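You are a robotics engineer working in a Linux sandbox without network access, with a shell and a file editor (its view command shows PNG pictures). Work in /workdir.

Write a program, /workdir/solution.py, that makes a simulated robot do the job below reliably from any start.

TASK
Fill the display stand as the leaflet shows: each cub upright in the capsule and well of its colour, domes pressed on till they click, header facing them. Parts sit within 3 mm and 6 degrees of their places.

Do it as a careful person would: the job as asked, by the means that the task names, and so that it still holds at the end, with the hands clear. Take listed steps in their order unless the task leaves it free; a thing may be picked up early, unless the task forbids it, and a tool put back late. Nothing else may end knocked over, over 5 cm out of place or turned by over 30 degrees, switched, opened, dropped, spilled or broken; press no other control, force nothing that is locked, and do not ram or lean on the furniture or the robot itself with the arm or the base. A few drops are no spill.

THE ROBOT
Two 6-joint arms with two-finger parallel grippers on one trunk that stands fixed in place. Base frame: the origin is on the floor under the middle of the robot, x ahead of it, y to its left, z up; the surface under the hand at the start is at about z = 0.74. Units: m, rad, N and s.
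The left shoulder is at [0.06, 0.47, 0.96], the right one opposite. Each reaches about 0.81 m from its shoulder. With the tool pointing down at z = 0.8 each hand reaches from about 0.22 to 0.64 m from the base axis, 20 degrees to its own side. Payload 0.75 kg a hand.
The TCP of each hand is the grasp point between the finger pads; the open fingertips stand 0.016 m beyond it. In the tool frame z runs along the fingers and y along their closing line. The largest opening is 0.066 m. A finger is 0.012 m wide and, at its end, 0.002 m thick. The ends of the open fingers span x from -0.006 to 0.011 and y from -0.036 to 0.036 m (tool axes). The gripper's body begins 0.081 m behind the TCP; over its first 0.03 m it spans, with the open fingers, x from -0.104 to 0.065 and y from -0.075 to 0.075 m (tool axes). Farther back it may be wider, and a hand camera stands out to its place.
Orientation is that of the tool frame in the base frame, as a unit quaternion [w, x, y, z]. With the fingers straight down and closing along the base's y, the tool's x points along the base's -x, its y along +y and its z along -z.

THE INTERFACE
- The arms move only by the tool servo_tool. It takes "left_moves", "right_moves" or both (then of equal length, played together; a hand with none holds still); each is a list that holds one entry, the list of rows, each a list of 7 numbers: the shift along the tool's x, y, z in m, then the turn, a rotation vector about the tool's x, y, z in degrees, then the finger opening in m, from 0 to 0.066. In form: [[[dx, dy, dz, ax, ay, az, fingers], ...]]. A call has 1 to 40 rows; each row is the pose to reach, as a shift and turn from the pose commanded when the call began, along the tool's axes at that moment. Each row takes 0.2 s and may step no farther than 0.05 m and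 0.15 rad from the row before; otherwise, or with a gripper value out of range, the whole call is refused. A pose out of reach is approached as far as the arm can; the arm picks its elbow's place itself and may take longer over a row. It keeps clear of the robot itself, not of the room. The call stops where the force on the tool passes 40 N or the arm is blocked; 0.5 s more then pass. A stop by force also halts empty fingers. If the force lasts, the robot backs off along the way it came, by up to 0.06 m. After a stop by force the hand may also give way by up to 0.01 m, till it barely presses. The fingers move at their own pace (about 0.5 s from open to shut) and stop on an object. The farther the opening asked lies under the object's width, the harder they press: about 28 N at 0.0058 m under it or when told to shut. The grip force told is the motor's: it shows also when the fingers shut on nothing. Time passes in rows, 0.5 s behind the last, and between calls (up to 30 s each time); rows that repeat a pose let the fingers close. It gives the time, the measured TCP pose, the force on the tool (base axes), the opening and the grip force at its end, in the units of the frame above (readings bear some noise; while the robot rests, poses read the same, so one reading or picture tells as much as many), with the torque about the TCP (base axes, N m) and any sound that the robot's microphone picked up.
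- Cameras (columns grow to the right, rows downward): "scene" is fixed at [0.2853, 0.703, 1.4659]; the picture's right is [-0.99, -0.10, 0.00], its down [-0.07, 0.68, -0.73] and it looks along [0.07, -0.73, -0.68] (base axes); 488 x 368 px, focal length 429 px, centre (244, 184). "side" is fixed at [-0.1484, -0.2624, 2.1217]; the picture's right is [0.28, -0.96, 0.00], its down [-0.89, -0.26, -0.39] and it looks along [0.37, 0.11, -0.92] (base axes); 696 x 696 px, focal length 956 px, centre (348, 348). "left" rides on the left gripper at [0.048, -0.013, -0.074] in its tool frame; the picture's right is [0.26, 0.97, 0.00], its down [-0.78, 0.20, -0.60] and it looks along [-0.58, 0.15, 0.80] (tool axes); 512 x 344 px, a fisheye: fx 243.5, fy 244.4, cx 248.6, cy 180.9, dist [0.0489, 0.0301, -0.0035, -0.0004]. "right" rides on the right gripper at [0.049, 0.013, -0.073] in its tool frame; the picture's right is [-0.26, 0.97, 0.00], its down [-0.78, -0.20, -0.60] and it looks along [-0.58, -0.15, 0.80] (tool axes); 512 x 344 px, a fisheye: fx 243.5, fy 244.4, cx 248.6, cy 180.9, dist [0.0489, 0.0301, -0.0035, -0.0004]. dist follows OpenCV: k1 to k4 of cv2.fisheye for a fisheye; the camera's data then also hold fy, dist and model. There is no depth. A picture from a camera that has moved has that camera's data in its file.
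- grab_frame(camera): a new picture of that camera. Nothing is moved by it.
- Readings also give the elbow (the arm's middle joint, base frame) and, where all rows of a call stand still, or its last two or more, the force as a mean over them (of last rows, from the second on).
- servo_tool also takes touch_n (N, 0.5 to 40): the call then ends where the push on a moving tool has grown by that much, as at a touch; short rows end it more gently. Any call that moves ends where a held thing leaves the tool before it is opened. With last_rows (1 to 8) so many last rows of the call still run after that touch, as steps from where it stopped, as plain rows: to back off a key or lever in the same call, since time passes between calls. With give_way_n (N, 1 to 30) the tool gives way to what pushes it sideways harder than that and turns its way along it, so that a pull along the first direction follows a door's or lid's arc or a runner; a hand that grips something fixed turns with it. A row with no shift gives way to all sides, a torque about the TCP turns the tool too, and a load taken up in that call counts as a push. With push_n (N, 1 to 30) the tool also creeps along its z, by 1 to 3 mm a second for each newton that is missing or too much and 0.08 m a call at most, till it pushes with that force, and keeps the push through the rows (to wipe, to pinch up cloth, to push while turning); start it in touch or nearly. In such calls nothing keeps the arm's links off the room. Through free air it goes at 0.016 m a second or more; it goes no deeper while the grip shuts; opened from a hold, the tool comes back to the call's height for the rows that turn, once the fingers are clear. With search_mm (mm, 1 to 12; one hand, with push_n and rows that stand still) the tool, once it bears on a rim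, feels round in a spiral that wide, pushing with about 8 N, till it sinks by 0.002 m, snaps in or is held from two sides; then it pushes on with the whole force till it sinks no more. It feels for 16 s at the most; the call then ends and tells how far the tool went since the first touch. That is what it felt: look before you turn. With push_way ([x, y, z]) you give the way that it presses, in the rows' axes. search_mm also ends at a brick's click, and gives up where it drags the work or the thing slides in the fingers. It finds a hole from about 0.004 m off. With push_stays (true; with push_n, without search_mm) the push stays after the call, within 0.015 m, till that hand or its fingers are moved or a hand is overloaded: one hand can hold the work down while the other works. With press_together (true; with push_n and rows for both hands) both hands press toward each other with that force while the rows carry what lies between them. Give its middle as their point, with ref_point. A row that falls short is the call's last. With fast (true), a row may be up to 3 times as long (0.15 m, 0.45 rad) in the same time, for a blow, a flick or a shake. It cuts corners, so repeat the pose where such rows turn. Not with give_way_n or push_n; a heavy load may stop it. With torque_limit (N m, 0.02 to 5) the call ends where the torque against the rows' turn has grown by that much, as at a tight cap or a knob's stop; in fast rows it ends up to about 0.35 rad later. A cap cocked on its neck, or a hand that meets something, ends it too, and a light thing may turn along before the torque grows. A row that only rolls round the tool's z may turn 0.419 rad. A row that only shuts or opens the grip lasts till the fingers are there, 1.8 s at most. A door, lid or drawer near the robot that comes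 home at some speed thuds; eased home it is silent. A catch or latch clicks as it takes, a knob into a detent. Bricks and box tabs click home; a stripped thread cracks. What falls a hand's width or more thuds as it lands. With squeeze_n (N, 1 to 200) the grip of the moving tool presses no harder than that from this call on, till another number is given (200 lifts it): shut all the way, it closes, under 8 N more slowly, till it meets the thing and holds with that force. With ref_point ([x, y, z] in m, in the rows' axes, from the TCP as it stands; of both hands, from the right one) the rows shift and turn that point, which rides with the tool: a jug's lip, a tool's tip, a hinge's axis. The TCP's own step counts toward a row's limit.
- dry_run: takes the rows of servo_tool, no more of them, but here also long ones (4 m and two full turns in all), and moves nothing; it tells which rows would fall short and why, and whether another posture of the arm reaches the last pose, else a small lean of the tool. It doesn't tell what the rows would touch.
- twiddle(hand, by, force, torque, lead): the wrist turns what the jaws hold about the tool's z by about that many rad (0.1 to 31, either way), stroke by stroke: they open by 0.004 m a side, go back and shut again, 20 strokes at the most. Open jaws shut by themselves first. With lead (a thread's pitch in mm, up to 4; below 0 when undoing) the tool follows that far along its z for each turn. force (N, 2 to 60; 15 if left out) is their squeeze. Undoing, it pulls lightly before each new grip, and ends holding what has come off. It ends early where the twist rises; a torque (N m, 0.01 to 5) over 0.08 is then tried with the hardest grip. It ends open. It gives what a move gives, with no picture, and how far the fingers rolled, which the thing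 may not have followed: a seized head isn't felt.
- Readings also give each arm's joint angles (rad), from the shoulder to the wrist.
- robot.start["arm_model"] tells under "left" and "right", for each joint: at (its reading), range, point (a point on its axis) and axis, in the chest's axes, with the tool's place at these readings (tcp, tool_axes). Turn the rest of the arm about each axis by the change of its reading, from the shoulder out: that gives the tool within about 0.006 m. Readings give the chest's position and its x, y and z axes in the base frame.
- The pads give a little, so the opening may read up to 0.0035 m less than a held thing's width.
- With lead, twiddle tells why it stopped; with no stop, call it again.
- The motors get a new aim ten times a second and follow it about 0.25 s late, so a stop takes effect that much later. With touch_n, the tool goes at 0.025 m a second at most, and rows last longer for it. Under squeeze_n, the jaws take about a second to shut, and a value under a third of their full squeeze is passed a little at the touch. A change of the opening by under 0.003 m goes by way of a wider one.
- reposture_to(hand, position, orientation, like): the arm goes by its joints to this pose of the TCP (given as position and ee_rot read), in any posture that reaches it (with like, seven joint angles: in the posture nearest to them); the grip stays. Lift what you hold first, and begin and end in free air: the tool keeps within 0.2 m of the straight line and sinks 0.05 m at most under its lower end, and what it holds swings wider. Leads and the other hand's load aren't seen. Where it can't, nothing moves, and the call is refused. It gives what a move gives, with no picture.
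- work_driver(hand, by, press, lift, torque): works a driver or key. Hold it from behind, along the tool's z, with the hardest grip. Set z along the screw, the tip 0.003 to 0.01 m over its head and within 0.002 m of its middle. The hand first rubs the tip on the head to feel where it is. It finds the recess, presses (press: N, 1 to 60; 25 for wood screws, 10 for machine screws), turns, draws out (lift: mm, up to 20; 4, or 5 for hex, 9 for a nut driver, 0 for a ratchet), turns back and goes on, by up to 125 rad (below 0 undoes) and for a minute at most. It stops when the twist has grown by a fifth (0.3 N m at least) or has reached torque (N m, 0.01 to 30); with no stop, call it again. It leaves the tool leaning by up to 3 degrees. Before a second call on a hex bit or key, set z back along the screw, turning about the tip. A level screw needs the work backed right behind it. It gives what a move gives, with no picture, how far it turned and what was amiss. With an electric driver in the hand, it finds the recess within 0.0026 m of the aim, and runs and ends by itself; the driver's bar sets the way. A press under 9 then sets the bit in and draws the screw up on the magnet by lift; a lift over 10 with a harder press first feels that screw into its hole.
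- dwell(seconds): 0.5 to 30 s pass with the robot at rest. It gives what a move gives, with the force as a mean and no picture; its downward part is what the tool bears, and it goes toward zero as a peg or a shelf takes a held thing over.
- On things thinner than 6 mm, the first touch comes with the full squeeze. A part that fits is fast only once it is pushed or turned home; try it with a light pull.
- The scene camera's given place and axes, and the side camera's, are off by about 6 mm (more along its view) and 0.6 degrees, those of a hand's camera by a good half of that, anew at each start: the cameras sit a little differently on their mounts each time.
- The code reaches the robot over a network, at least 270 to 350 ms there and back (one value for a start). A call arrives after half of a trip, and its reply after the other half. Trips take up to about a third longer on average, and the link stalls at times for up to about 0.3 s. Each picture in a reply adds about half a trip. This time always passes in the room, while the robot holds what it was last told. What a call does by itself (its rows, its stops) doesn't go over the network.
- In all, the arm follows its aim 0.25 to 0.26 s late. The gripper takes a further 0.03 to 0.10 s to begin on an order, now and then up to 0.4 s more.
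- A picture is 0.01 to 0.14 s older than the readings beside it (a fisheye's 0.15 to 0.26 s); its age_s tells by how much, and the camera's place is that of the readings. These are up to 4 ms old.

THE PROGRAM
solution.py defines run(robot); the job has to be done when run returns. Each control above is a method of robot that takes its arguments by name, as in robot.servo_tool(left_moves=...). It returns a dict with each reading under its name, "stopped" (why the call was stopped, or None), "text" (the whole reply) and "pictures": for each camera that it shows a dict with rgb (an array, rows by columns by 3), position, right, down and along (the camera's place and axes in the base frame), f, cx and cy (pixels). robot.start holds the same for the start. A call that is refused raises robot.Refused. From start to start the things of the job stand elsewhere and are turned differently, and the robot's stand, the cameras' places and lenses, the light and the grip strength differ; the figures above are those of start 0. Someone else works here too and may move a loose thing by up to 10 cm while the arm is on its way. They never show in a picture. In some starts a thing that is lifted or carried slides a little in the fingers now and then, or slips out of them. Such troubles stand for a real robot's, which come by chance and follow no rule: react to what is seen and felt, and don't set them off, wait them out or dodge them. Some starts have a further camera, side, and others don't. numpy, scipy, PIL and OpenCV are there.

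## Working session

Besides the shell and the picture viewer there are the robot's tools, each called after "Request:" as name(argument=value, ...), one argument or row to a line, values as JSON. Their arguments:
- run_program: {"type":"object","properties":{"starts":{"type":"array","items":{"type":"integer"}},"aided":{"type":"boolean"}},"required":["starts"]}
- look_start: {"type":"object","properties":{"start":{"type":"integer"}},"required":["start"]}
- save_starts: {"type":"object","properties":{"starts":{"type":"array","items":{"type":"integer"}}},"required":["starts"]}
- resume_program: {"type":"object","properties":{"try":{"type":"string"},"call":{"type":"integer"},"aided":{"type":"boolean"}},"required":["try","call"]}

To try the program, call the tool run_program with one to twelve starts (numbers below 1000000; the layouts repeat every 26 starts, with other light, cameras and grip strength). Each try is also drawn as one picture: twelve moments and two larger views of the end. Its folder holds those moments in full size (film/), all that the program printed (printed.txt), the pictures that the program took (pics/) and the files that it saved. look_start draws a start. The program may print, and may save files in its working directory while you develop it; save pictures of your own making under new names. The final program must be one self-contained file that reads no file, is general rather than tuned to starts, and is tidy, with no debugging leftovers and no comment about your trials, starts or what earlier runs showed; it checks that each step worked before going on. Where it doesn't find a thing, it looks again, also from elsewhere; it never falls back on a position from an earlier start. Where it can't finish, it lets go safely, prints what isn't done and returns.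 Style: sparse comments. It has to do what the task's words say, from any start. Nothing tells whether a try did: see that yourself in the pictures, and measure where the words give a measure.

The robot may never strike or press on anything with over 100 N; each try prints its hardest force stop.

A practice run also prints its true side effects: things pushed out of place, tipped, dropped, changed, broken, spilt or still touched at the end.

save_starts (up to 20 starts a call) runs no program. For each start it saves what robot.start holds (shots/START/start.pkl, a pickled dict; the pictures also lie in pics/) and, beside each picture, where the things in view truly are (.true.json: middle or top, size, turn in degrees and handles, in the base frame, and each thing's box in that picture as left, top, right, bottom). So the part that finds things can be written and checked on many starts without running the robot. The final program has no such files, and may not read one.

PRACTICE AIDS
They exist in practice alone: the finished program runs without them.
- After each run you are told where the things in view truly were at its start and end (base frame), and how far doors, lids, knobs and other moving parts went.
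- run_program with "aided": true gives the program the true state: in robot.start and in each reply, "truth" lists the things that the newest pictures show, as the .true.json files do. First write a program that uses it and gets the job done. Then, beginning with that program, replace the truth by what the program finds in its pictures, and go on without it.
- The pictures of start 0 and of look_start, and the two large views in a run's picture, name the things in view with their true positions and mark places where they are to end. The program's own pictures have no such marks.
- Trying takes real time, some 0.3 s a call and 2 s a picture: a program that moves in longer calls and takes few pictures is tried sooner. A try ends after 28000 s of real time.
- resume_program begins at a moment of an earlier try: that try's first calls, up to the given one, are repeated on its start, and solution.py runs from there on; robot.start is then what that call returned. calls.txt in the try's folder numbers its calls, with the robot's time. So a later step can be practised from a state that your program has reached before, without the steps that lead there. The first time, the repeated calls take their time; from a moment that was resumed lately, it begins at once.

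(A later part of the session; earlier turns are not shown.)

```bash
cd /workdir; ls; wc -l src/*; cat build.sh; ls runs 2>/dev/null | tail; ls -d */ | head -50
```

```text
build.sh
exp
pics
runs
shots
solution.py
src
src_ctx5
src_ctx6
src_ctx7
start0
tools
v
   111 src/a_geom.py
   247 src/b_arm.py
   121 src/c_view.py
   208 src/d_fit.py
   144 src/e_shapes.py
   138 src/f_find.py
   304 src/g_plan.py
   223 src/h_scene.py
   505 src/i_job.py
  2001 total
#!/bin/bash
# usage: build.sh [extra files appended]
cd /workdir; cat src/*.py "$@" > solution.py
031_start4
031_start9
032_start10
032_start12
032_start19
032_start2
032_start25
032_start3
032_start4
032_start6
exp/
pics/
runs/
shots/
src/
src_ctx5/
src_ctx6/
src_ctx7/
start0/
tools/
v/
```

```bash
cd /workdir; cat src/i_job*
```

```text
# ---------------------------------------------------------------- the job

# Hand poses for looking over the table, mirrored for the right arm: x, y, z, heading and lean in degrees.
SURVEY = [(0.26, 0.50, 1.03, 0, 0), (0.40, 0.48, 1.05, 10, 5), (0.54, 0.40, 1.07, -20, 20), (0.46, 0.30, 1.04, -95, 10),
          (0.44, 0.10, 1.07, -15, 20), (0.36, 0.12, 1.04, -130, 0), (0.24, 0.08, 1.0, 0, 0), (0.28, 0.22, 1.0, -60, 20),
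          (0.30, 0.10, 1.02, 45, 0)]
# The least and the most that the fingers read when they hold a part.
GAPS = {"insert": (0.048, 0.057), "cup": (0.04, 0.052), "cub": (0.014, 0.029), "dome": (0.042, 0.053), "card": (0.0006, 0.012)}
# How far a mounted part may be measured from its place: mm sideways and in height, degrees of tilt and of turn.
# A cub's turn is set right once its capsule is closed, and the dome is then judged by the cub inside.
ALLOWED = {"insert": (1.8, 2.5, 3, 1.2), "cup": (2, 2.5, 4, 360), "cub": (2.5, 7, 7, 14), "dome": (3, 7, 7, 5.5),
           "card": (7, 5, 8, 3)}
# The height over its seat at which a part is lined up, and within how many degrees of tilt and of turn.
LINE_UP = {"insert": (0.012, 1.5, 0.6), "cup": (0.013, 3, 360), "cub": (0.009, 2.5, 2), "dome": (0.015, 2.5, 360),
           "card": (0.038, 1.2, 0.6)}
# How many mm a lowered part may be beside and above its seat when it is let go. The card need only be in its slots.
LET_GO = {"insert": (2, 3), "cup": (3, 4), "cub": (1.7, 4.5), "dome": (3.5, 7), "card": (3.5, 26.5)}
MOST_SURVEYS = 12
LONG = ("insert", "card")
# Squeeze in N. A cub would spring from fingers that press hard, or that open while they press.
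FIRM, GENTLE, LOOSE = 200, 8, 1.5


class Job:
    def __init__(self, robot):
        self.robot, self.scene, self.observer, self.surveys = robot, Scene(), None, 0
        self.arms = [Arm(robot, side) for side in ("left", "right")]
        self.planner = Planner(self.arms, self.scene.things)
        for arm in self.arms:
            view = View(robot.start["pictures"][arm.side], arm)
            find_mount(arm, [view])
            arm.white = view.white

    def look(self, arm):
        return View(self.robot.grab_frame(camera=arm.side)["pictures"][arm.side], arm, arm.white)

    def other(self, arm):
        return self.arms[arm is self.arms[0]]

    def carrier(self, thing):
        return next((arm for arm in self.arms if arm.held is thing), None)

    def gripping(self, arm):
        return arm.held and GAPS[arm.held.kind][0] < arm.gap < GAPS[arm.held.kind][1]

    def check_grip(self, arm):
        if arm.held and not self.gripping(arm):
            raise Trouble(f"the {arm.held} is not in the {arm.side} hand")

    def travel(self, arm, goal, opening=OPEN):
        opening = 0 if arm.held else opening
        for _ in range(3):
            arrived = arm.follow(self.planner.route(arm, goal, opening), opening)
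            if not arrived:
                arm.grip(None)
            self.check_grip(arm)
            if arrived or norm(arm.miss(goal)[0]) < 0.01:
                return
            arm.nudge(0.02 * UP)
        arm.failed.append(goal)
        raise Trouble(f"the {arm.side} arm was stopped on its way")

    def rise(self, arm, height=HOVER):
        start = arm.tcp
        arm.steer(shifted(start, 0.014 * UP))
        arm.steer(shifted(start, height * UP), turning=True)
        self.check_grip(arm)

    def park(self, arm):
        goal = pose((0.26, 0.5 * arm.sign, 1.03), pointing(0.0))
        if norm(arm.tcp[:3, 3] - goal[:3, 3]) > 0.06:
            self.travel(arm, goal)

    def survey(self):
        """Pictures of the whole table, each time from other places. The fixed camera sees behind the card."""
        if self.surveys == MOST_SURVEYS:
            raise Trouble("looking over the table again would not help")
        views, changes = [], NOISE[9 * self.surveys:] * (self.surveys > 0)
        self.surveys += 1
        for arm in self.arms:
            self.park(arm)
        for arm in self.arms:
            for (x, y, z, heading, lean), change in zip(SURVEY, changes):
                x, y = max(x + 0.015 * change[0], 0.3 if arm.held else 0.22), y + 0.04 * change[1]
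                self.travel(arm, pose((x, y * arm.sign, z), pointing((heading + 20 * change[2]) * arm.sign * DEG, lean * DEG)))
                views.append(self.look(arm))
            self.park(arm)
        return views + [View(self.robot.grab_frame(camera="scene")["pictures"]["scene"])]

    def explore(self):
        scene, views = self.scene, []
        for _ in range(3):
            views += self.survey()
            scene.find(views, [scene.stand, scene.insert])
            calibrate(self.arms, views, [thing for thing in (scene.stand, scene.insert) if thing.T is not None])
            scene.find(views, [thing for thing in scene.things if thing.T is None])
            if all(thing.T is not None for thing in (scene.stand, *scene.parts)):
                return
        if scene.stand.T is None:
            raise Trouble("the stand was not found")

    def look_around(self, point, arms):
        """Pictures of a place from three sides."""
        arm = min(arms, key=lambda arm: norm(arm.shoulder - point))
        self.park(self.other(arm))
        views, seen_along = [], [-UP]
        for _ in range(3):
            hand, _ = self.planner.vantage(arm, point, 0.3, lambda aims: sum(
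                3 * np.exp(-(norm(aims - aim, axis=1) / 0.4) ** 2) for aim in seen_along[1:]) + 3 * (1 + aims[:, 2]))
            self.travel(arm, hand)
            views.append(self.look(arm))
            seen_along.append(hand[:3, :3] @ AIM)
        return views

    def take_stock(self):
        """Finds everything that lies loose anew."""
        loose = [thing for thing in self.scene.things if not thing.mounted and not self.carrier(thing)]
        self.scene.find(self.survey(), loose)

    def search_for(self, thing):
        """Looks for a thing round its last place, then at its seat, then all over the table."""
        scene = self.scene
        if thing.T is not None:
            point = np.r_[thing.middle()[:2], TABLE]
            scene.find(self.look_around(point, self.arms), [thing], point)
        if thing.T is None:
            thing.T = scene.goal_of(thing)
            if not any(scene.see_loose(thing, view) for view in self.look_around(thing.middle(), self.arms)):
                thing.T = None
        for absent in (thing.absent, thing.absent, []):
            if thing.T is None:
                thing.absent = absent
                self.take_stock()
        if thing.T is None:
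            raise Trouble(f"the {thing} was not found")

    def find_display(self, arm):
        """Looks for the stand round its last place."""
        scene = self.scene
        last, probe = scene.stand.T, Thing("insert" if scene.insert.mounted else "stand")
        chart = Chart(self.look_around(last[:3, 3], [arm]))
        _, T = chart.match(probe, norm(CELLS - last[:2, 3], axis=-1) < 0.13)
        poses = [T @ pose((0, 0.0112, 0))] if scene.insert.mounted else turned(T, (0, 180))
        scene.move_display(max(poses, key=lambda T: sum(sight(view, stand_edges, T)[1] for view in chart.views)))
        if sum(scene.see_display(view, 20) for view in chart.views) < 2:
            scene.move_display(last)
            raise Trouble("the stand was not found")

    def look_across(self, arm, point, T, distances):
        """Takes a hand to where its camera looks at the long side of something that stands at T, its front if it can."""
        def dislike(aims):
            return 6 * (aims @ T[:3, 0]) ** 2 + (aims @ T[:3, 1] < 0) + ((aims[:, 2] + 0.64) / 0.2) ** 2

        choices = [self.planner.vantage(arm, point, distance, dislike) for distance in distances]
        self.travel(arm, choices[np.argmin([cost + k for k, (_, cost) in enumerate(choices)])][0])

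    def face_card(self, arm):
        card = self.scene.card
        self.look_across(arm, card.middle(), card.T, (0.24, 0.3, 0.36))
        return self.scene.see_card(self.look(arm))

    def push(self, arm, thing, shift):
        """Shifts the insert by its long side with the open fingers."""
        way, planned = unit(shift), thing.T
        hand = pose(planned[:3, 3] - (INSERT[1] + 0.011) * way + 0.019 * UP, pointing(np.arctan2(way[1], way[0]), -31 * DEG))
        self.travel(arm, shifted(hand, HOVER * UP))
        if not self.scene.see_loose(thing, self.look(arm)):
            self.search_for(thing)
        elif norm((thing.T - planned)[:3, 3]) < 0.015:
            hand = shifted(hand, (thing.T - planned)[:3, 3])
            arm.steer(shifted(hand, 0.016 * UP), turning=True)
            arm.descend(hand)
            arm.steer(shifted(hand, shift + 0.006 * way))
            self.rise(arm)
            thing.T = shifted(thing.T, shift)

    def plan(self, thing):
        """The next leg for a thing. If the card stands in its way, that is picked up first."""
        card, goal = self.scene.card, self.scene.goal_of(thing)
        leg = self.planner.next_leg(thing, goal)
        if leg.cost > 4 * HOPELESS and thing is not card and card.T is not None and not self.carrier(card):
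            if room_beside(thing.middle(), card.blocks()) < 0.16:
                self.pick(card, self.approach(card))
                self.park(self.carrier(card))
                leg = self.planner.next_leg(thing, goal)
        return leg

    def approach(self, thing):
        """Plans a leg and hovers over the thing until the picture bears the plan out."""
        missed = 0
        for _ in range(5):
            if thing.T is None:
                self.search_for(thing)
            leg = self.plan(thing)
            arm, planned = leg.arm, thing.T
            if arm.held:
                self.hand_over(arm)
            self.park(self.other(arm))
            shift = self.planner.push_for(thing, leg) if thing.kind == "insert" else None
            if shift is not None:
                self.push(arm, thing, shift)
                continue
            if leg.cost > IMPOSSIBLE:
                raise Trouble(f"no hand can get at the {thing}")
            seen = thing.kind != "card" or self.face_card(arm)
            if seen:
                self.travel(arm, shifted(thing.T @ leg.hold, HOVER * UP), PINCH[thing.kind][3])
                seen = thing.kind == "card" or self.scene.see_loose(thing, self.look(arm))
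            if not seen:
                thing.absent += [thing.middle()] * (missed > 0)
                missed += 1
                self.search_for(thing)
            elif norm(apart(thing.T, planned) * (1, 1, 1, 0.1, 0.1, 0.1)) < 0.018:
                return leg
        raise Trouble(f"the {thing} could not be made out")

    def take(self, arm, thing):
        arm.grip(0, squeeze_n=GENTLE if thing.kind == "cub" else FIRM)
        thing.in_hand, thing.mounted, thing.absent, arm.held = inv(arm.tcp) @ thing.T, False, [], thing
        if thing.kind in LONG:
            thing.in_hand = squared(thing.in_hand)
            thing.T = arm.tcp @ thing.in_hand

    def pick(self, thing, leg):
        arm, scene = leg.arm, self.scene
        arm.steer(shifted(thing.T @ leg.hold, 0.014 * UP), turning=True)
        view = self.look(arm)
        if thing.kind != "card" and not scene.see_loose(thing, view, True):
            raise Trouble(f"the {thing} went out of sight")
        if arm.descend(thing.T @ leg.hold) > 0.009:
            self.rise(arm)
            raise Trouble(f"the fingers met something over the {thing}")
        foot = thing.T[:3, 3]
        self.take(arm, thing)
        self.check_grip(arm)
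        if thing.kind == "card":
            # Pinched askew, the card swings square to the fingers and would push its holder along.
            arm.steer(shifted(arm.tcp, (foot - thing.T[:3, 3]) * (1, 1, 0) + 0.006 * UP))
        self.rise(arm)
        view = self.look(arm)
        if thing.kind != "card":
            scene.see_held(arm, view)

    def hand_over(self, giver):
        """Passes the card to the other hand in the air."""
        taker, card = self.other(giver), giver.held
        self.park(taker)
        spot, hold = self.planner.passing(giver, self.scene.goal_of(card))
        self.travel(giver, spot @ inv(card.in_hand))
        if not self.face_card(taker):
            raise Trouble("the card could not be made out")
        hand, given = card.T @ hold, card.in_hand
        self.travel(taker, hand @ pose(-0.06 * UP), PINCH["card"][3])
        taker.steer(hand @ pose(-0.02 * UP), turning=True)
        self.look(taker)
        taker.steer(hand)
        self.take(taker, card)
        leaving = giver if self.gripping(taker) else taker
        leaving.held, card.in_hand = None, card.in_hand if leaving is giver else given
        leaving.grip(PINCH["card"][3])
        leaving.steer(leaving.tcp @ pose(-0.06 * UP))
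        self.park(leaving)
        if leaving is taker:
            raise Trouble(f"the {taker.side} hand missed the card")

    def release(self, arm, cramped=False):
        """Lets go and lifts the hand. Inside a cup's lip, the fingers may open only a little."""
        thing, arm.held = arm.held, None
        if thing.kind == "cub":
            arm.grip(0, squeeze_n=LOOSE)
        if cramped:
            arm.grip(max(arm.gap + 0.0032, 0.0255))
            arm.steer(shifted(arm.tcp, 0.009 * UP))
        arm.grip(PINCH[thing.kind][3])
        self.rise(arm, HOVER - 0.009 * cramped)

    def set_down(self, arm, goal):
        """Puts the held thing on the table."""
        self.travel(arm, shifted(goal @ inv(arm.held.in_hand), HOVER * UP))
        self.scene.see_held(arm, self.look(arm))
        arm.steer(shifted(goal @ inv(arm.held.in_hand), 0.012 * UP), turning=True)
        if arm.descend(shifted(goal @ inv(arm.held.in_hand), -0.005 * UP), 1) > 0.018:
            arm.bumped = True
            raise Trouble(f"the {arm.held} met something over the table")
        self.check_grip(arm)
        self.release(arm)

    def see_both(self, arm, doubt=2.5):
        """Measures the held part and the display. False if the display isn't there.
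        The insert hides the display from its own hand's camera, and that camera sees the card edge on."""
        thing, scene = arm.held, self.scene
        self.check_grip(arm)
        views = [self.look(camera) for camera in (arm, self.observer) if camera]
        if thing is scene.card:
            seen = doubt < 5 or scene.see_display(views[1], doubt)
            scene.see_display(views[0], doubt, thing)
            seen = seen and scene.register(views[1], scene.display)
            if seen and not scene.see_held(arm, views[1]):
                raise Trouble("the card could not be made out in the hand")
        else:
            scene.see_held(arm, views[0])
            if thing is scene.insert:
                scene.register(views[1], [thing])
            seen = scene.see_display(views[-1], doubt, thing)
        weights = prior((4, 0.7, 4), (0.7, 2, 0.7), arm.tcp[:3, :3])
        if seen and self.observer and scene.see_against_display(thing, views, weights):
            thing.in_hand = inv(arm.tcp) @ thing.T
        return seen

    def holding(self, arm, place, height):
        """The hand's pose that holds its part at a height over a place on the stand."""
        return shifted(self.scene.stand.T @ place @ inv(arm.held.in_hand), height * UP)

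    def bring_over(self, arm, place):
        """Carries the held part over its place. The other hand's camera watches a long part."""
        thing, stand = arm.held, self.scene.stand
        self.observer = self.other(arm) if thing.kind in LONG else None
        for _ in range(2):
            self.park(self.other(arm))
            self.travel(arm, self.holding(arm, place, 0.08 if self.observer else HOVER))
            if self.observer:
                self.look_across(self.observer, stand.T[:3, 3] + thing.height / 2 * UP, stand.T, (0.3, 0.36, 0.42))
            if self.see_both(arm, 12):
                return
            self.find_display(self.observer or arm)
        raise Trouble("the stand could not be made out")

    def line_up(self, arm, place):
        """Steers the held part by sight until it is square over its place."""
        height, most_tilt, most_turn = LINE_UP[arm.held.kind]
        for leeway in (1, 1, 1.3, 1.6, 2, 2):
            arm.glide(self.holding(arm, place, height), 3)
            if not self.see_both(arm):
                raise Trouble("the stand went out of sight")
            shift, rotation = arm.miss(self.holding(arm, place, height))
            if max(norm(shift[:2]) / 0.001, norm(rotation[:2]) / DEG / most_tilt, abs(rotation[2]) / DEG / most_turn) < leeway:
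                return

    def lower(self, arm, place):
        """Lowers the held part into its place. False if it sticks.
        Where one end of the insert rests on the rim, it tries once more towards the other end."""
        thing = arm.held
        ends, (most_beside, most_above) = np.outer((-1, 1), (thing.sizes[0, 2], 0, 0)), LET_GO[thing.kind]
        arm.sink(self.holding(arm, place, 0.02 if thing.kind == "card" else -0.003))
        for again in (thing.kind == "insert", False):
            self.see_both(arm)
            off = 1000 * (apply(inv(self.scene.stand.T @ place) @ thing.T, ends) - ends)
            if norm(off[:, :2], axis=1).max() < most_beside and off[:, 2].max() < most_above:
                return thing.kind != "card" or self.slide_home(arm)
            if not again:
                return False
            aside = np.clip(0.0004 * (off[0, 2] - off[1, 2]), -0.002, 0.002)
            arm.descend(self.holding(arm, place @ pose((aside, 0, 0)), -0.003), 1)

    def slide_home(self, arm):
        """Pushed, the card would wedge. Between eased fingers it slides down its slots; if not, it is gripped again."""
        card = arm.held
        arm.grip(0.008)
        error = self.check(card, arm)
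        note("slid", error)
        if error is None or error[1] < ALLOWED["card"][1]:
            return True
        self.take(arm, card)
        return False

    def put_in(self, arm, goal):
        """Lines the held part up over its seat, lowers it and lets go."""
        thing, place, clicks = arm.held, inv(self.scene.stand.T) @ goal, arm.clicks
        height = LINE_UP[thing.kind][0]
        self.bring_over(arm, place)
        arm.glide(self.holding(arm, place, height + 0.012))
        self.see_both(arm, 4)
        for _ in range(4):
            self.line_up(arm, place)
            sag = arm.sag
            if self.lower(arm, place) or arm.clicks > clicks:
                break
            arm.steer(shifted(arm.tcp, (self.holding(arm, place, height) - arm.tcp)[2, 3] * UP))
        else:
            raise Trouble(f"the {thing} would not go into its seat")
        if thing.kind == "dome":
            for _ in range(6):
                if arm.clicks == clicks and not thing.clicked:
                    arm.bear_down(5)
            arm.unload(sag)
            thing.clicked |= arm.clicks > clicks
            self.turn_capsule(arm)
        self.release(arm, thing.kind == "cub")

    def check(self, thing, arm):
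        """Looks at a seated part, or through a dome at its cub, and returns how far that is off its place."""
        scene, views = self.scene, [self.look(camera) for camera in (arm, self.observer) if camera]
        scene.see_display(views[0], 3, thing)
        if thing.kind != "dome":
            thing.mounted = thing.kind == "cup"
            return scene.error_of(thing, views)
        cub = scene.cubs[COLOURS.index(thing.colour)]
        error, cub.T = scene.error_of(cub, views), scene.goal_of(cub)
        return error

    def turn_capsule(self, arm):
        """The click may jolt the cub round. Turns the closed capsule in its well until the cub faces the front."""
        dome = arm.held
        for _ in range(3 * dome.clicked):
            error = self.check(dome, arm)
            note("capsule", dome, error)
            if error is None or abs(error[3]) < 2.5:
                return
            goal = turned(dome.T, -np.clip(error[3], -20, 20)) @ inv(dome.in_hand)
            arm.steer(shifted(goal, 0.0015 * UP), turning=True)
            arm.descend(goal)

    def in_place(self, thing, arm):
        error = self.check(thing, arm)
        note("placed", thing, error if error is not None else np.zeros(1))
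        thing.mounted = error is not None and all(abs(error) < ALLOWED[thing.kind])
        thing.mounted &= thing.clicked or thing.kind != "dome"
        if thing.mounted or error is None:
            thing.T = self.scene.goal_of(thing)
        return thing.mounted

    def recover(self):
        """After trouble, sets down what a hand still holds and lifts the hands clear. After a bump, looks round."""
        for arm in self.arms:
            thing = arm.held
            if thing and not self.gripping(arm):
                arm.held = None
                self.rise(arm)
                self.search_for(thing)
            elif thing:
                self.rise(arm, 0.02)
        if any(arm.bumped for arm in self.arms):
            self.take_stock()
        for arm in self.arms:
            arm.bumped = False
            if arm.held and arm.held.kind != "card":
                self.set_down(arm, self.planner.spot_for(arm))

    def fetch_card(self):
        """Gets the card into a hand that can mount it and returns that arm."""
        card, planner = self.scene.card, self.planner
        if not self.carrier(card):
            self.pick(card, self.approach(card))
        goal = self.scene.goal_of(card)
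        enough = planner.ends(card, goal, planner.blocks(card)).min() + 10
        for _ in range(3):
            if planner.effort_at(self.carrier(card), goal) < enough:
                return self.carrier(card)
            self.hand_over(self.carrier(card))
        raise Trouble("no hand can bring the card to its slot")

    def fetch(self, thing):
        """Gets a part into a hand that can mount it and returns that arm and the goal, or moves the part nearer."""
        if thing is self.scene.card:
            return self.fetch_card(), self.scene.goal_of(thing)
        leg = self.approach(thing)
        self.pick(thing, leg)
        if norm(leg.goal[:3, 3] - self.scene.goal_of(thing)[:3, 3]) < 1e-6:
            return leg.arm, leg.goal
        self.set_down(leg.arm, leg.goal)
        return None, None

    def mount(self, thing):
        """Brings a part to its place, by way of the table where need be, and tries again after trouble."""
        for _ in range(8):
            try:
                self.recover()
                arm, goal = self.fetch(thing)
                if arm:
                    self.put_in(arm, goal)
                    if self.in_place(thing, arm):
                        return
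                    print(f"the {thing} does not sit right")
            except Trouble as trouble:
                print(trouble)
                if thing.T is None:
                    break
        raise Trouble(f"the {thing} could not be put in place")

    def finish(self):
        """Empties the hands and takes them clear of the work."""
        self.recover()
        for arm in sorted(self.arms, key=lambda arm: arm is not self.observer):
            if arm.held:
                slot = shifted(self.scene.holder.T, 0.006 * UP)
                self.set_down(arm, slot if self.planner.effort_at(arm, slot) < HOPELESS else self.planner.spot_for(arm))
            self.park(arm)


def run(robot):
    job = Job(robot)
    try:
        job.explore()
        for part in job.scene.parts:
            job.mount(part)
    except (Trouble, robot.Refused) as trouble:
        print(trouble)
    try:
        job.finish()
    except (Trouble, robot.Refused) as trouble:
        print(trouble)
    missing = [str(part) for part in job.scene.parts if not part.mounted]
    print("not done: " + ", ".join(missing) if missing else "done")
```

```bash
cd /workdir; cat src/a_geom.py src/b_arm.py
```

```text
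"""Fills the capsule display stand: insert, cups, cubs, domes and header card, in the leaflet's order."""
import functools
import itertools

import cv2
import numpy as np
from scipy import ndimage
from scipy.linalg import block_diag
from scipy.optimize import least_squares
from scipy.spatial.distance import cdist
from scipy.spatial.transform import Rotation

DEG = np.pi / 180
UP = np.array([0.0, 0.0, 1.0])
LEVEL = np.eye(3)[:2]
TABLE = 0.74
inv, norm = np.linalg.inv, np.linalg.norm


class Trouble(Exception):
    """A step did not work."""


# ---------------------------------------------------------------- geometry

def about(axis, angle):
    """Rotations about a base axis, for one angle or many."""
    i, j = (axis + 1) % 3, (axis + 2) % 3
    rot = np.zeros(np.shape(angle) + (3, 3))
    rot[..., axis, axis] = 1
    rot[..., i, i] = rot[..., j, j] = np.cos(angle)
    rot[..., j, i], rot[..., i, j] = np.sin(angle), -np.sin(angle)
    return rot


rx, ry, rz = (functools.partial(about, axis) for axis in range(3))


def pose(p=(0, 0, 0), rot=np.eye(3)):
    T = np.zeros(np.broadcast_shapes(np.shape(p)[:-1], rot.shape[:-2]) + (4, 4))
    T[..., :3, :3], T[..., :3, 3], T[..., 3, 3] = rot, p, 1
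    return T


def flat(x, y, yaw=0.0, z=TABLE):
    return pose((x, y, z), rz(yaw))


def apply(T, points):
    """Points under one pose, or under each of many."""
    return np.asarray(points) @ np.swapaxes(T[..., :3, :3], -1, -2) + (T[:3, 3] if T.ndim == 2 else T[..., None, :3, 3])


def turn(vector):
    return cv2.Rodrigues(np.asarray(vector, float))[0]


def turn_vector(rot):
    return Rotation.from_matrix(rot).as_rotvec()


def twist(x):
    return pose(x[:3], turn(x[3:6]))


def untwist(T):
    return np.r_[T[:3, 3], turn_vector(T[:3, :3])]


def shifted(T, by):
    return pose(T[..., :3, 3] + by, T[..., :3, :3])


def apart(T, other):
    """The shift and the turn from another pose to this one, in base axes."""
    return np.r_[T[:3, 3] - other[:3, 3], turn_vector(T[:3, :3] @ other[:3, :3].T)]


def displaced(T, by):
    return pose(T[:3, 3] + by[:3], turn(by[3:]) @ T[:3, :3])


def turned(T, angles):
    """A pose turned on the spot by each of some angles, in degrees."""
    return pose(T[:3, 3], rz(np.array(angles) * DEG) @ T[:3, :3])


def yaw_of(T):
    return np.arctan2(T[1, 0], T[0, 0])


def levelled(T):
    return pose(T[:3, 3], rz(yaw_of(T)))


def tilt_of(T):
    return np.arccos(np.clip(T[2, 2], -1, 1))


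def wrap(a):
    return (a + np.pi) % (2 * np.pi) - np.pi


def unit(v):
    return v / (norm(v, axis=-1, keepdims=True) + 1e-12)


def pointing(heading, lean=0.0):
    """Tool axes: fingers down and leaning towards heading, the camera behind them."""
    return rz(heading) @ ry(np.pi - lean)



# ---------------------------------------------------------------- arms

UPPER_ARM, ELBOW_BEND = np.hypot(0.3, 0.05955), np.arctan2(0.05955, 0.3)
FOREARM, HAND = 0.3, 0.1998
OPEN = 0.066
JOINT_LOW = np.array([-2.0, -1.6, 0.72, -1.9, 0.3, -2.95])
JOINT_HIGH = np.array([2.0, 1.16, 2.8, 1.9, 2.1, 2.95])
STIFFNESS = np.array([43, 265, 227, 10, 37, 10])
RUN_UP = np.array([0.9, 3, 1.5, 0, 0, 0]) * DEG
NOISE = np.random.default_rng(0).normal(size=(500, 6))


def by_rows(*stations):
    """Poses along straight lines through stations, a slow row apart."""
    rows = [stations[0]]
    for start, end in zip(stations, stations[1:]):
        way = untwist(inv(start) @ end)
        count = int(np.ceil(max(norm(way[:3]), 0.2 * norm(way[3:])) / 0.008))
        rows += [start @ twist(way * (k + 1) / count) for k in range(count)]
    return rows


class Arm:
    """One arm. True joint angles are the motors' plus an offset; the left ones are mirrored to share one model."""

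    def __init__(self, robot, side):
        self.robot, self.side, self.sign = robot, side, 1 if side == "left" else -1
        start = robot.start
        self.mirror = np.array([-self.sign, 1, 1, -self.sign, 1, -self.sign])
        self.shoulder = np.round(np.add(start["chest position"], start["arm_model"][side]["point"][1]), 3)
        self.offset, self.opening, self.held = np.zeros(6), OPEN, None
        self.clicks, self.bumped, self.failed = 0, False, []
        self.read(start)
        self.command = self.fk(self.motor)
        self.play, self.lags = np.zeros(6), []
        self.mount = self.given_mount = inv(self.command) @ camera_pose(start["pictures"][side])

    def fk(self, q):
        swing, lift, bend, roll, pitch, spin = np.moveaxis(q, -1, 0)
        upper, fore = rz(swing) @ ry(lift + ELBOW_BEND), rz(swing) @ ry(lift + bend)
        rot = fore @ rz(roll) @ ry(pitch) @ rz(spin)
        return pose(self.shoulder + upper[..., 2] * UPPER_ARM + fore[..., 2] * FOREARM + rot[..., 2] * HAND, rot)

    def ik(self, T):
        """Joint angles for one pose or many; the arm is stretched towards those out of reach."""
        w = T[..., :3, 3] - T[..., :3, 2] * HAND - self.shoulder
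        far = np.clip(norm(w, axis=-1), 0.02, UPPER_ARM + FOREARM - 1e-9)
        swing = np.arctan2(w[..., 1], w[..., 0])
        lift = np.arctan2(np.hypot(w[..., 0], w[..., 1]), w[..., 2])
        lift = lift - np.arccos((UPPER_ARM ** 2 + far ** 2 - FOREARM ** 2) / (2 * UPPER_ARM * far))
        bend = np.pi - np.arccos((UPPER_ARM ** 2 + FOREARM ** 2 - far ** 2) / (2 * UPPER_ARM * FOREARM))
        m = np.swapaxes(rz(swing) @ ry(lift + bend), -1, -2) @ T[..., :3, :3]
        return np.stack([swing, lift - ELBOW_BEND, bend + ELBOW_BEND, np.arctan2(m[..., 1, 2], m[..., 0, 2]),
                         np.arccos(np.clip(m[..., 2, 2], -1, 1)), np.arctan2(m[..., 2, 1], -m[..., 2, 0])], -1)

    def jacobian(self, q):
        return np.array([self.fk(q + 1e-5 * e)[:3, 3] - self.fk(q)[:3, 3] for e in np.eye(6)]).T / 1e-5

    def slack(self, T):
        """The least angle between a joint and its working limit at a pose."""
        motor = self.ik(T) - self.offset
        return np.minimum(motor - JOINT_LOW, JOINT_HIGH - motor).min(-1)

    def bearing(self, point):
        return np.arctan2(point[..., 1] - self.shoulder[1], point[..., 0] - self.shoulder[0])

    def read(self, reply):
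        """Takes over the readings; the finer position reading refines the coarse joint readings."""
        q = np.delete(reply[self.side + "_joint angles"], 2) * self.mirror
        J, rest = self.jacobian(q), reply[self.side + "_position"] - self.fk(q)[:3, 3]
        self.motor = q + J.T @ np.linalg.solve(J @ J.T + 0.002 * np.eye(3), rest)
        self.reply, self.gap = reply, reply[self.side + "_finger_gap"]
        if self.held:
            self.held.T = self.tcp @ self.held.in_hand
        self.clicks += "snap" in str(reply.get("heard"))
        self.bumped |= any(word in str(reply.get("stopped")) for word in ("force", "blocked"))

    @property
    def tcp(self):
        return self.fk(self.motor + self.offset)

    def as_read(self, T):
        return self.fk(self.ik(T) - self.offset)

    @property
    def tip(self):
        """The point that is steered, in the tool's frame: the foot of what the hand holds."""
        return self.held.in_hand[:, 3] if self.held else np.eye(4)[3]

    @property
    def sag(self):
        """The middle of each joint's band, as it shows while the hand is in free air."""
        return self.ik(self.command) - self.motor - self.play * self.band / 2

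    @property
    def band(self):
        """Friction: a joint stands still while its command moves within a band of this width."""
        return np.array([0.57, 3.5 * self.polar(self.tcp)[0], 0.75, 0.15, 0.15, 0.5]) * DEG

    def send(self, commands, opening=None, **options):
        """Plays commanded poses as rows. False if the robot stopped or fell short on the way."""
        self.opening = self.opening if opening is None else float(np.clip(opening, 0, OPEN))
        commands, before, aims = list(commands), self.motor, self.ik(np.array([self.command, *commands]))
        while commands:
            rows, last = [], np.zeros(6)
            while len(rows) < min(40, len(commands)) and norm(last[3:]) < 2.4:
                k = len(rows)
                x = untwist(inv(self.command) @ commands[k])
                if norm(x[:3] - last[:3]) > 0.048 or norm(x[3:] - last[3:]) > 0.145:
                    commands.insert(k, self.command @ twist((x + last) / 2))
                    continue
                rows.append([*x[:3].tolist(), *np.degrees(x[3:]).tolist(), self.opening])
                last = x
            self.read(self.robot.servo_tool(**{self.side + "_moves": [rows]}, **options))
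            self.command, commands = commands[len(rows) - 1], commands[len(rows):]
            if self.reply["stopped"] or "out of reach" in self.reply["text"]:
                self.command, self.play = self.fk(self.motor), np.zeros(6)
                return False
        self.track_play(np.diff(aims, axis=0), self.motor - before)
        return True

    def track_play(self, steps, moved):
        """Keeps where each joint's command lies in its band, from -1 to 1."""
        half, net = self.band / 2, steps.sum(0)
        slid = (np.abs(moved) > 0.15 * DEG) & (moved * net > 0)
        seen = np.where(slid, np.sign(moved), np.clip(self.play + (net - moved) / half, -1, 1))
        for step in steps:
            self.play = np.clip(self.play + step / half, -1, 1)
        self.play = np.where(np.abs(steps).sum(0) < np.abs(net) + 0.1 * DEG, seen, self.play)

    def polar(self, T):
        """A pose as the wrist's distance and bearing from the shoulder, height, relative heading, lean and roll."""
        wrist = T[:3, 3] - T[:3, 2] * HAND
        heading, roll = np.arctan2(-T[0, 1], T[1, 1]), np.arcsin(T[2, 1])
        lean = np.arctan2(-T[2, 0], -T[2, 2])
        return np.array([norm((wrist - self.shoulder)[:2]), self.bearing(wrist), T[2, 3],
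                         wrap(heading - self.bearing(wrist)), lean, roll])

    def from_polar(self, polar):
        far, bearing, z, heading, lean, roll = np.moveaxis(polar, -1, 0)
        rot = rz(bearing + heading) @ rx(roll) @ pointing(0.0, lean)
        p = self.shoulder + far[..., None] * rz(bearing)[..., 0] + rot[..., 2] * HAND
        p[..., 2] = z
        return pose(p, rot)

    def sweep(self, stations, step=0.035):
        """Poses through polar stations, a row apart, easing in and out."""
        stations = np.array(stations)
        s = np.linspace(0, len(stations) - 1, 20 * len(stations))
        fine = np.array([np.interp(s, range(len(stations)), column) for column in stations.T]).T
        poses = self.from_polar(fine)
        change = np.maximum(norm(np.diff(poses[:, :3, 3], axis=0), axis=1),
                            0.2 * norm(np.diff(poses[:, :3, :3], axis=0), axis=(1, 2)))
        along = np.r_[0, np.cumsum(change + 1e-9)]
        s = np.linspace(0, 1, int(1.3 * along[-1] / step) + 3)[1:]
        s = (0.6 * s * s * (3 - 2 * s) + 0.4 * s) * along[-1]
        return self.from_polar(np.array([np.interp(s, along, column) for column in fine.T]).T)

    def follow(self, poses, opening=None):
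        self.lags = []
        return self.send([self.as_read(T) for T in poses] + [self.as_read(poses[-1])], opening)

    def nudge(self, shift):
        """Shifts the command, in base axes."""
        last = shifted(self.command, shift)
        return self.send(by_rows(self.command, last)[1:] + [last] * 2)

    def miss(self, goal):
        """The shift and the turn that would take the hand to a pose."""
        goal, here = self.as_read(goal), self.fk(self.motor)
        return (goal - here)[:3] @ self.tip, turn_vector(goal[:3, :3] @ here[:3, :3].T)

    def command_for(self, wanted, rot):
        """The command with given axes that, for all the doubt about the friction, best shifts the hand as wanted."""
        gaps = np.array([1 - self.play, -1 - self.play])[:, None] * self.band / 2
        upper, lower = gaps + NOISE[:32].reshape(2, 16, 6) * (0.2 * np.abs(gaps) + 0.03 * DEG)
        command = pose(self.command[:3] @ self.tip - rot @ self.tip[:3], rot)
        aim, shift = self.ik(self.command), wanted
        for spread in (0.006, 0.002, 0.0007, 0.0002):
            shifts = shift + spread * NOISE[:, :3] * (np.arange(len(NOISE)) > 0)[:, None]
            step = (self.ik(shifted(command, shifts)) - aim)[:, None]
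            moved = np.maximum(step - upper, 0) + np.minimum(step - lower, 0)
            reached = (self.fk(self.motor + moved) - self.fk(self.motor))[..., :3, :] @ self.tip
            cost = ((reached - wanted) ** 2 @ (1, 1, 0.4)).mean(1) + 0.002 * ((shifts - wanted) ** 2).sum(1)
            shift = shifts[cost.argmin()]
        return shifted(command, shift)

    def steer(self, goal, turning=False):
        """Takes the hand straight to a pose or, without turning, to its position."""
        wanted, rot = self.miss(goal)[0], self.command[:3, :3]
        if turning:
            move = self.ik(goal) - self.offset - self.motor
            slack = (np.clip(move / (0.2 * DEG), -1, 1) - self.play) * self.band / 2
            rot = self.fk(self.ik(self.command) + move + slack)[:3, :3]
        last = self.command_for(wanted, rot)
        first = self.command_for(0.003 * unit(wanted), self.command[:3, :3]) if norm(wanted) > 0.007 else last
        return self.send(by_rows(first, last) + [last] * 3)

    def glide(self, goal, tries=1):
        """Comes down on a pose, each time by the same run-up, so that the joints lag alike and that can be allowed for.
        From there the hand goes on down straight."""
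        for _ in range(tries):
            ways = np.r_[1, np.sign(self.ik(shifted(goal, -0.001 * UP)) - self.ik(goal))[1:3], 0, 0, 0]
            lag = np.mean(self.lags[-3:], 0) if self.lags else self.sag + ways * self.band / 2
            q = self.ik(goal) - self.offset + lag
            aim, slack = self.fk(q), self.fk(self.ik(self.command) - (ways + self.play * ways ** 2) * self.band / 2)
            back = shifted(aim, apply(self.fk(q - ways * RUN_UP) - aim, -HAND * UP) + 0.012 * UP)
            rows = by_rows(slack, shifted(slack, 0.008 * UP), back, shifted(aim, 0.008 * UP), aim)
            if not self.send(rows + [aim] * 2):
                return
            self.lags.append(q - self.motor)
            if norm(self.miss(goal)[0] * (1, 1, 0.3)) < 0.0008:
                return

    def bear_down(self, force):
        """Adds to the downward push of a hand that rests on something, without pushing it sideways."""
        J = self.jacobian(self.motor)
        return self.nudge(-force * (J / STIFFNESS) @ J[2])

    def unload(self, sag):
        """Takes back a push, so that the hand stays where it is when it lets go."""
        self.send([self.fk(self.motor + sag)] * 3)
        self.play = np.zeros(6)

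    def descend(self, goal, tries=2):
        """Lowers the hand to a position or till it meets something. Returns how far above it the hand stays."""
        sag = self.sag
        for _ in range(tries):
            self.steer(goal)
            shift = self.miss(goal)[0]
            if shift[2] < -0.001:
                self.unload(sag)
            if norm(shift * (1, 1, 0.7)) < 0.001:
                break
        return -self.miss(goal)[0][2]

    def sink(self, goal):
        """After a glide, goes on down to a pose's height or till the hand meets something."""
        sag = self.sag
        self.nudge(self.miss(goal)[0][2] * UP)
        if self.miss(goal)[0][2] < -0.001:
            self.unload(sag)

    def grip(self, opening, **options):
        return self.send([self.command] * 3, opening, **options)
```

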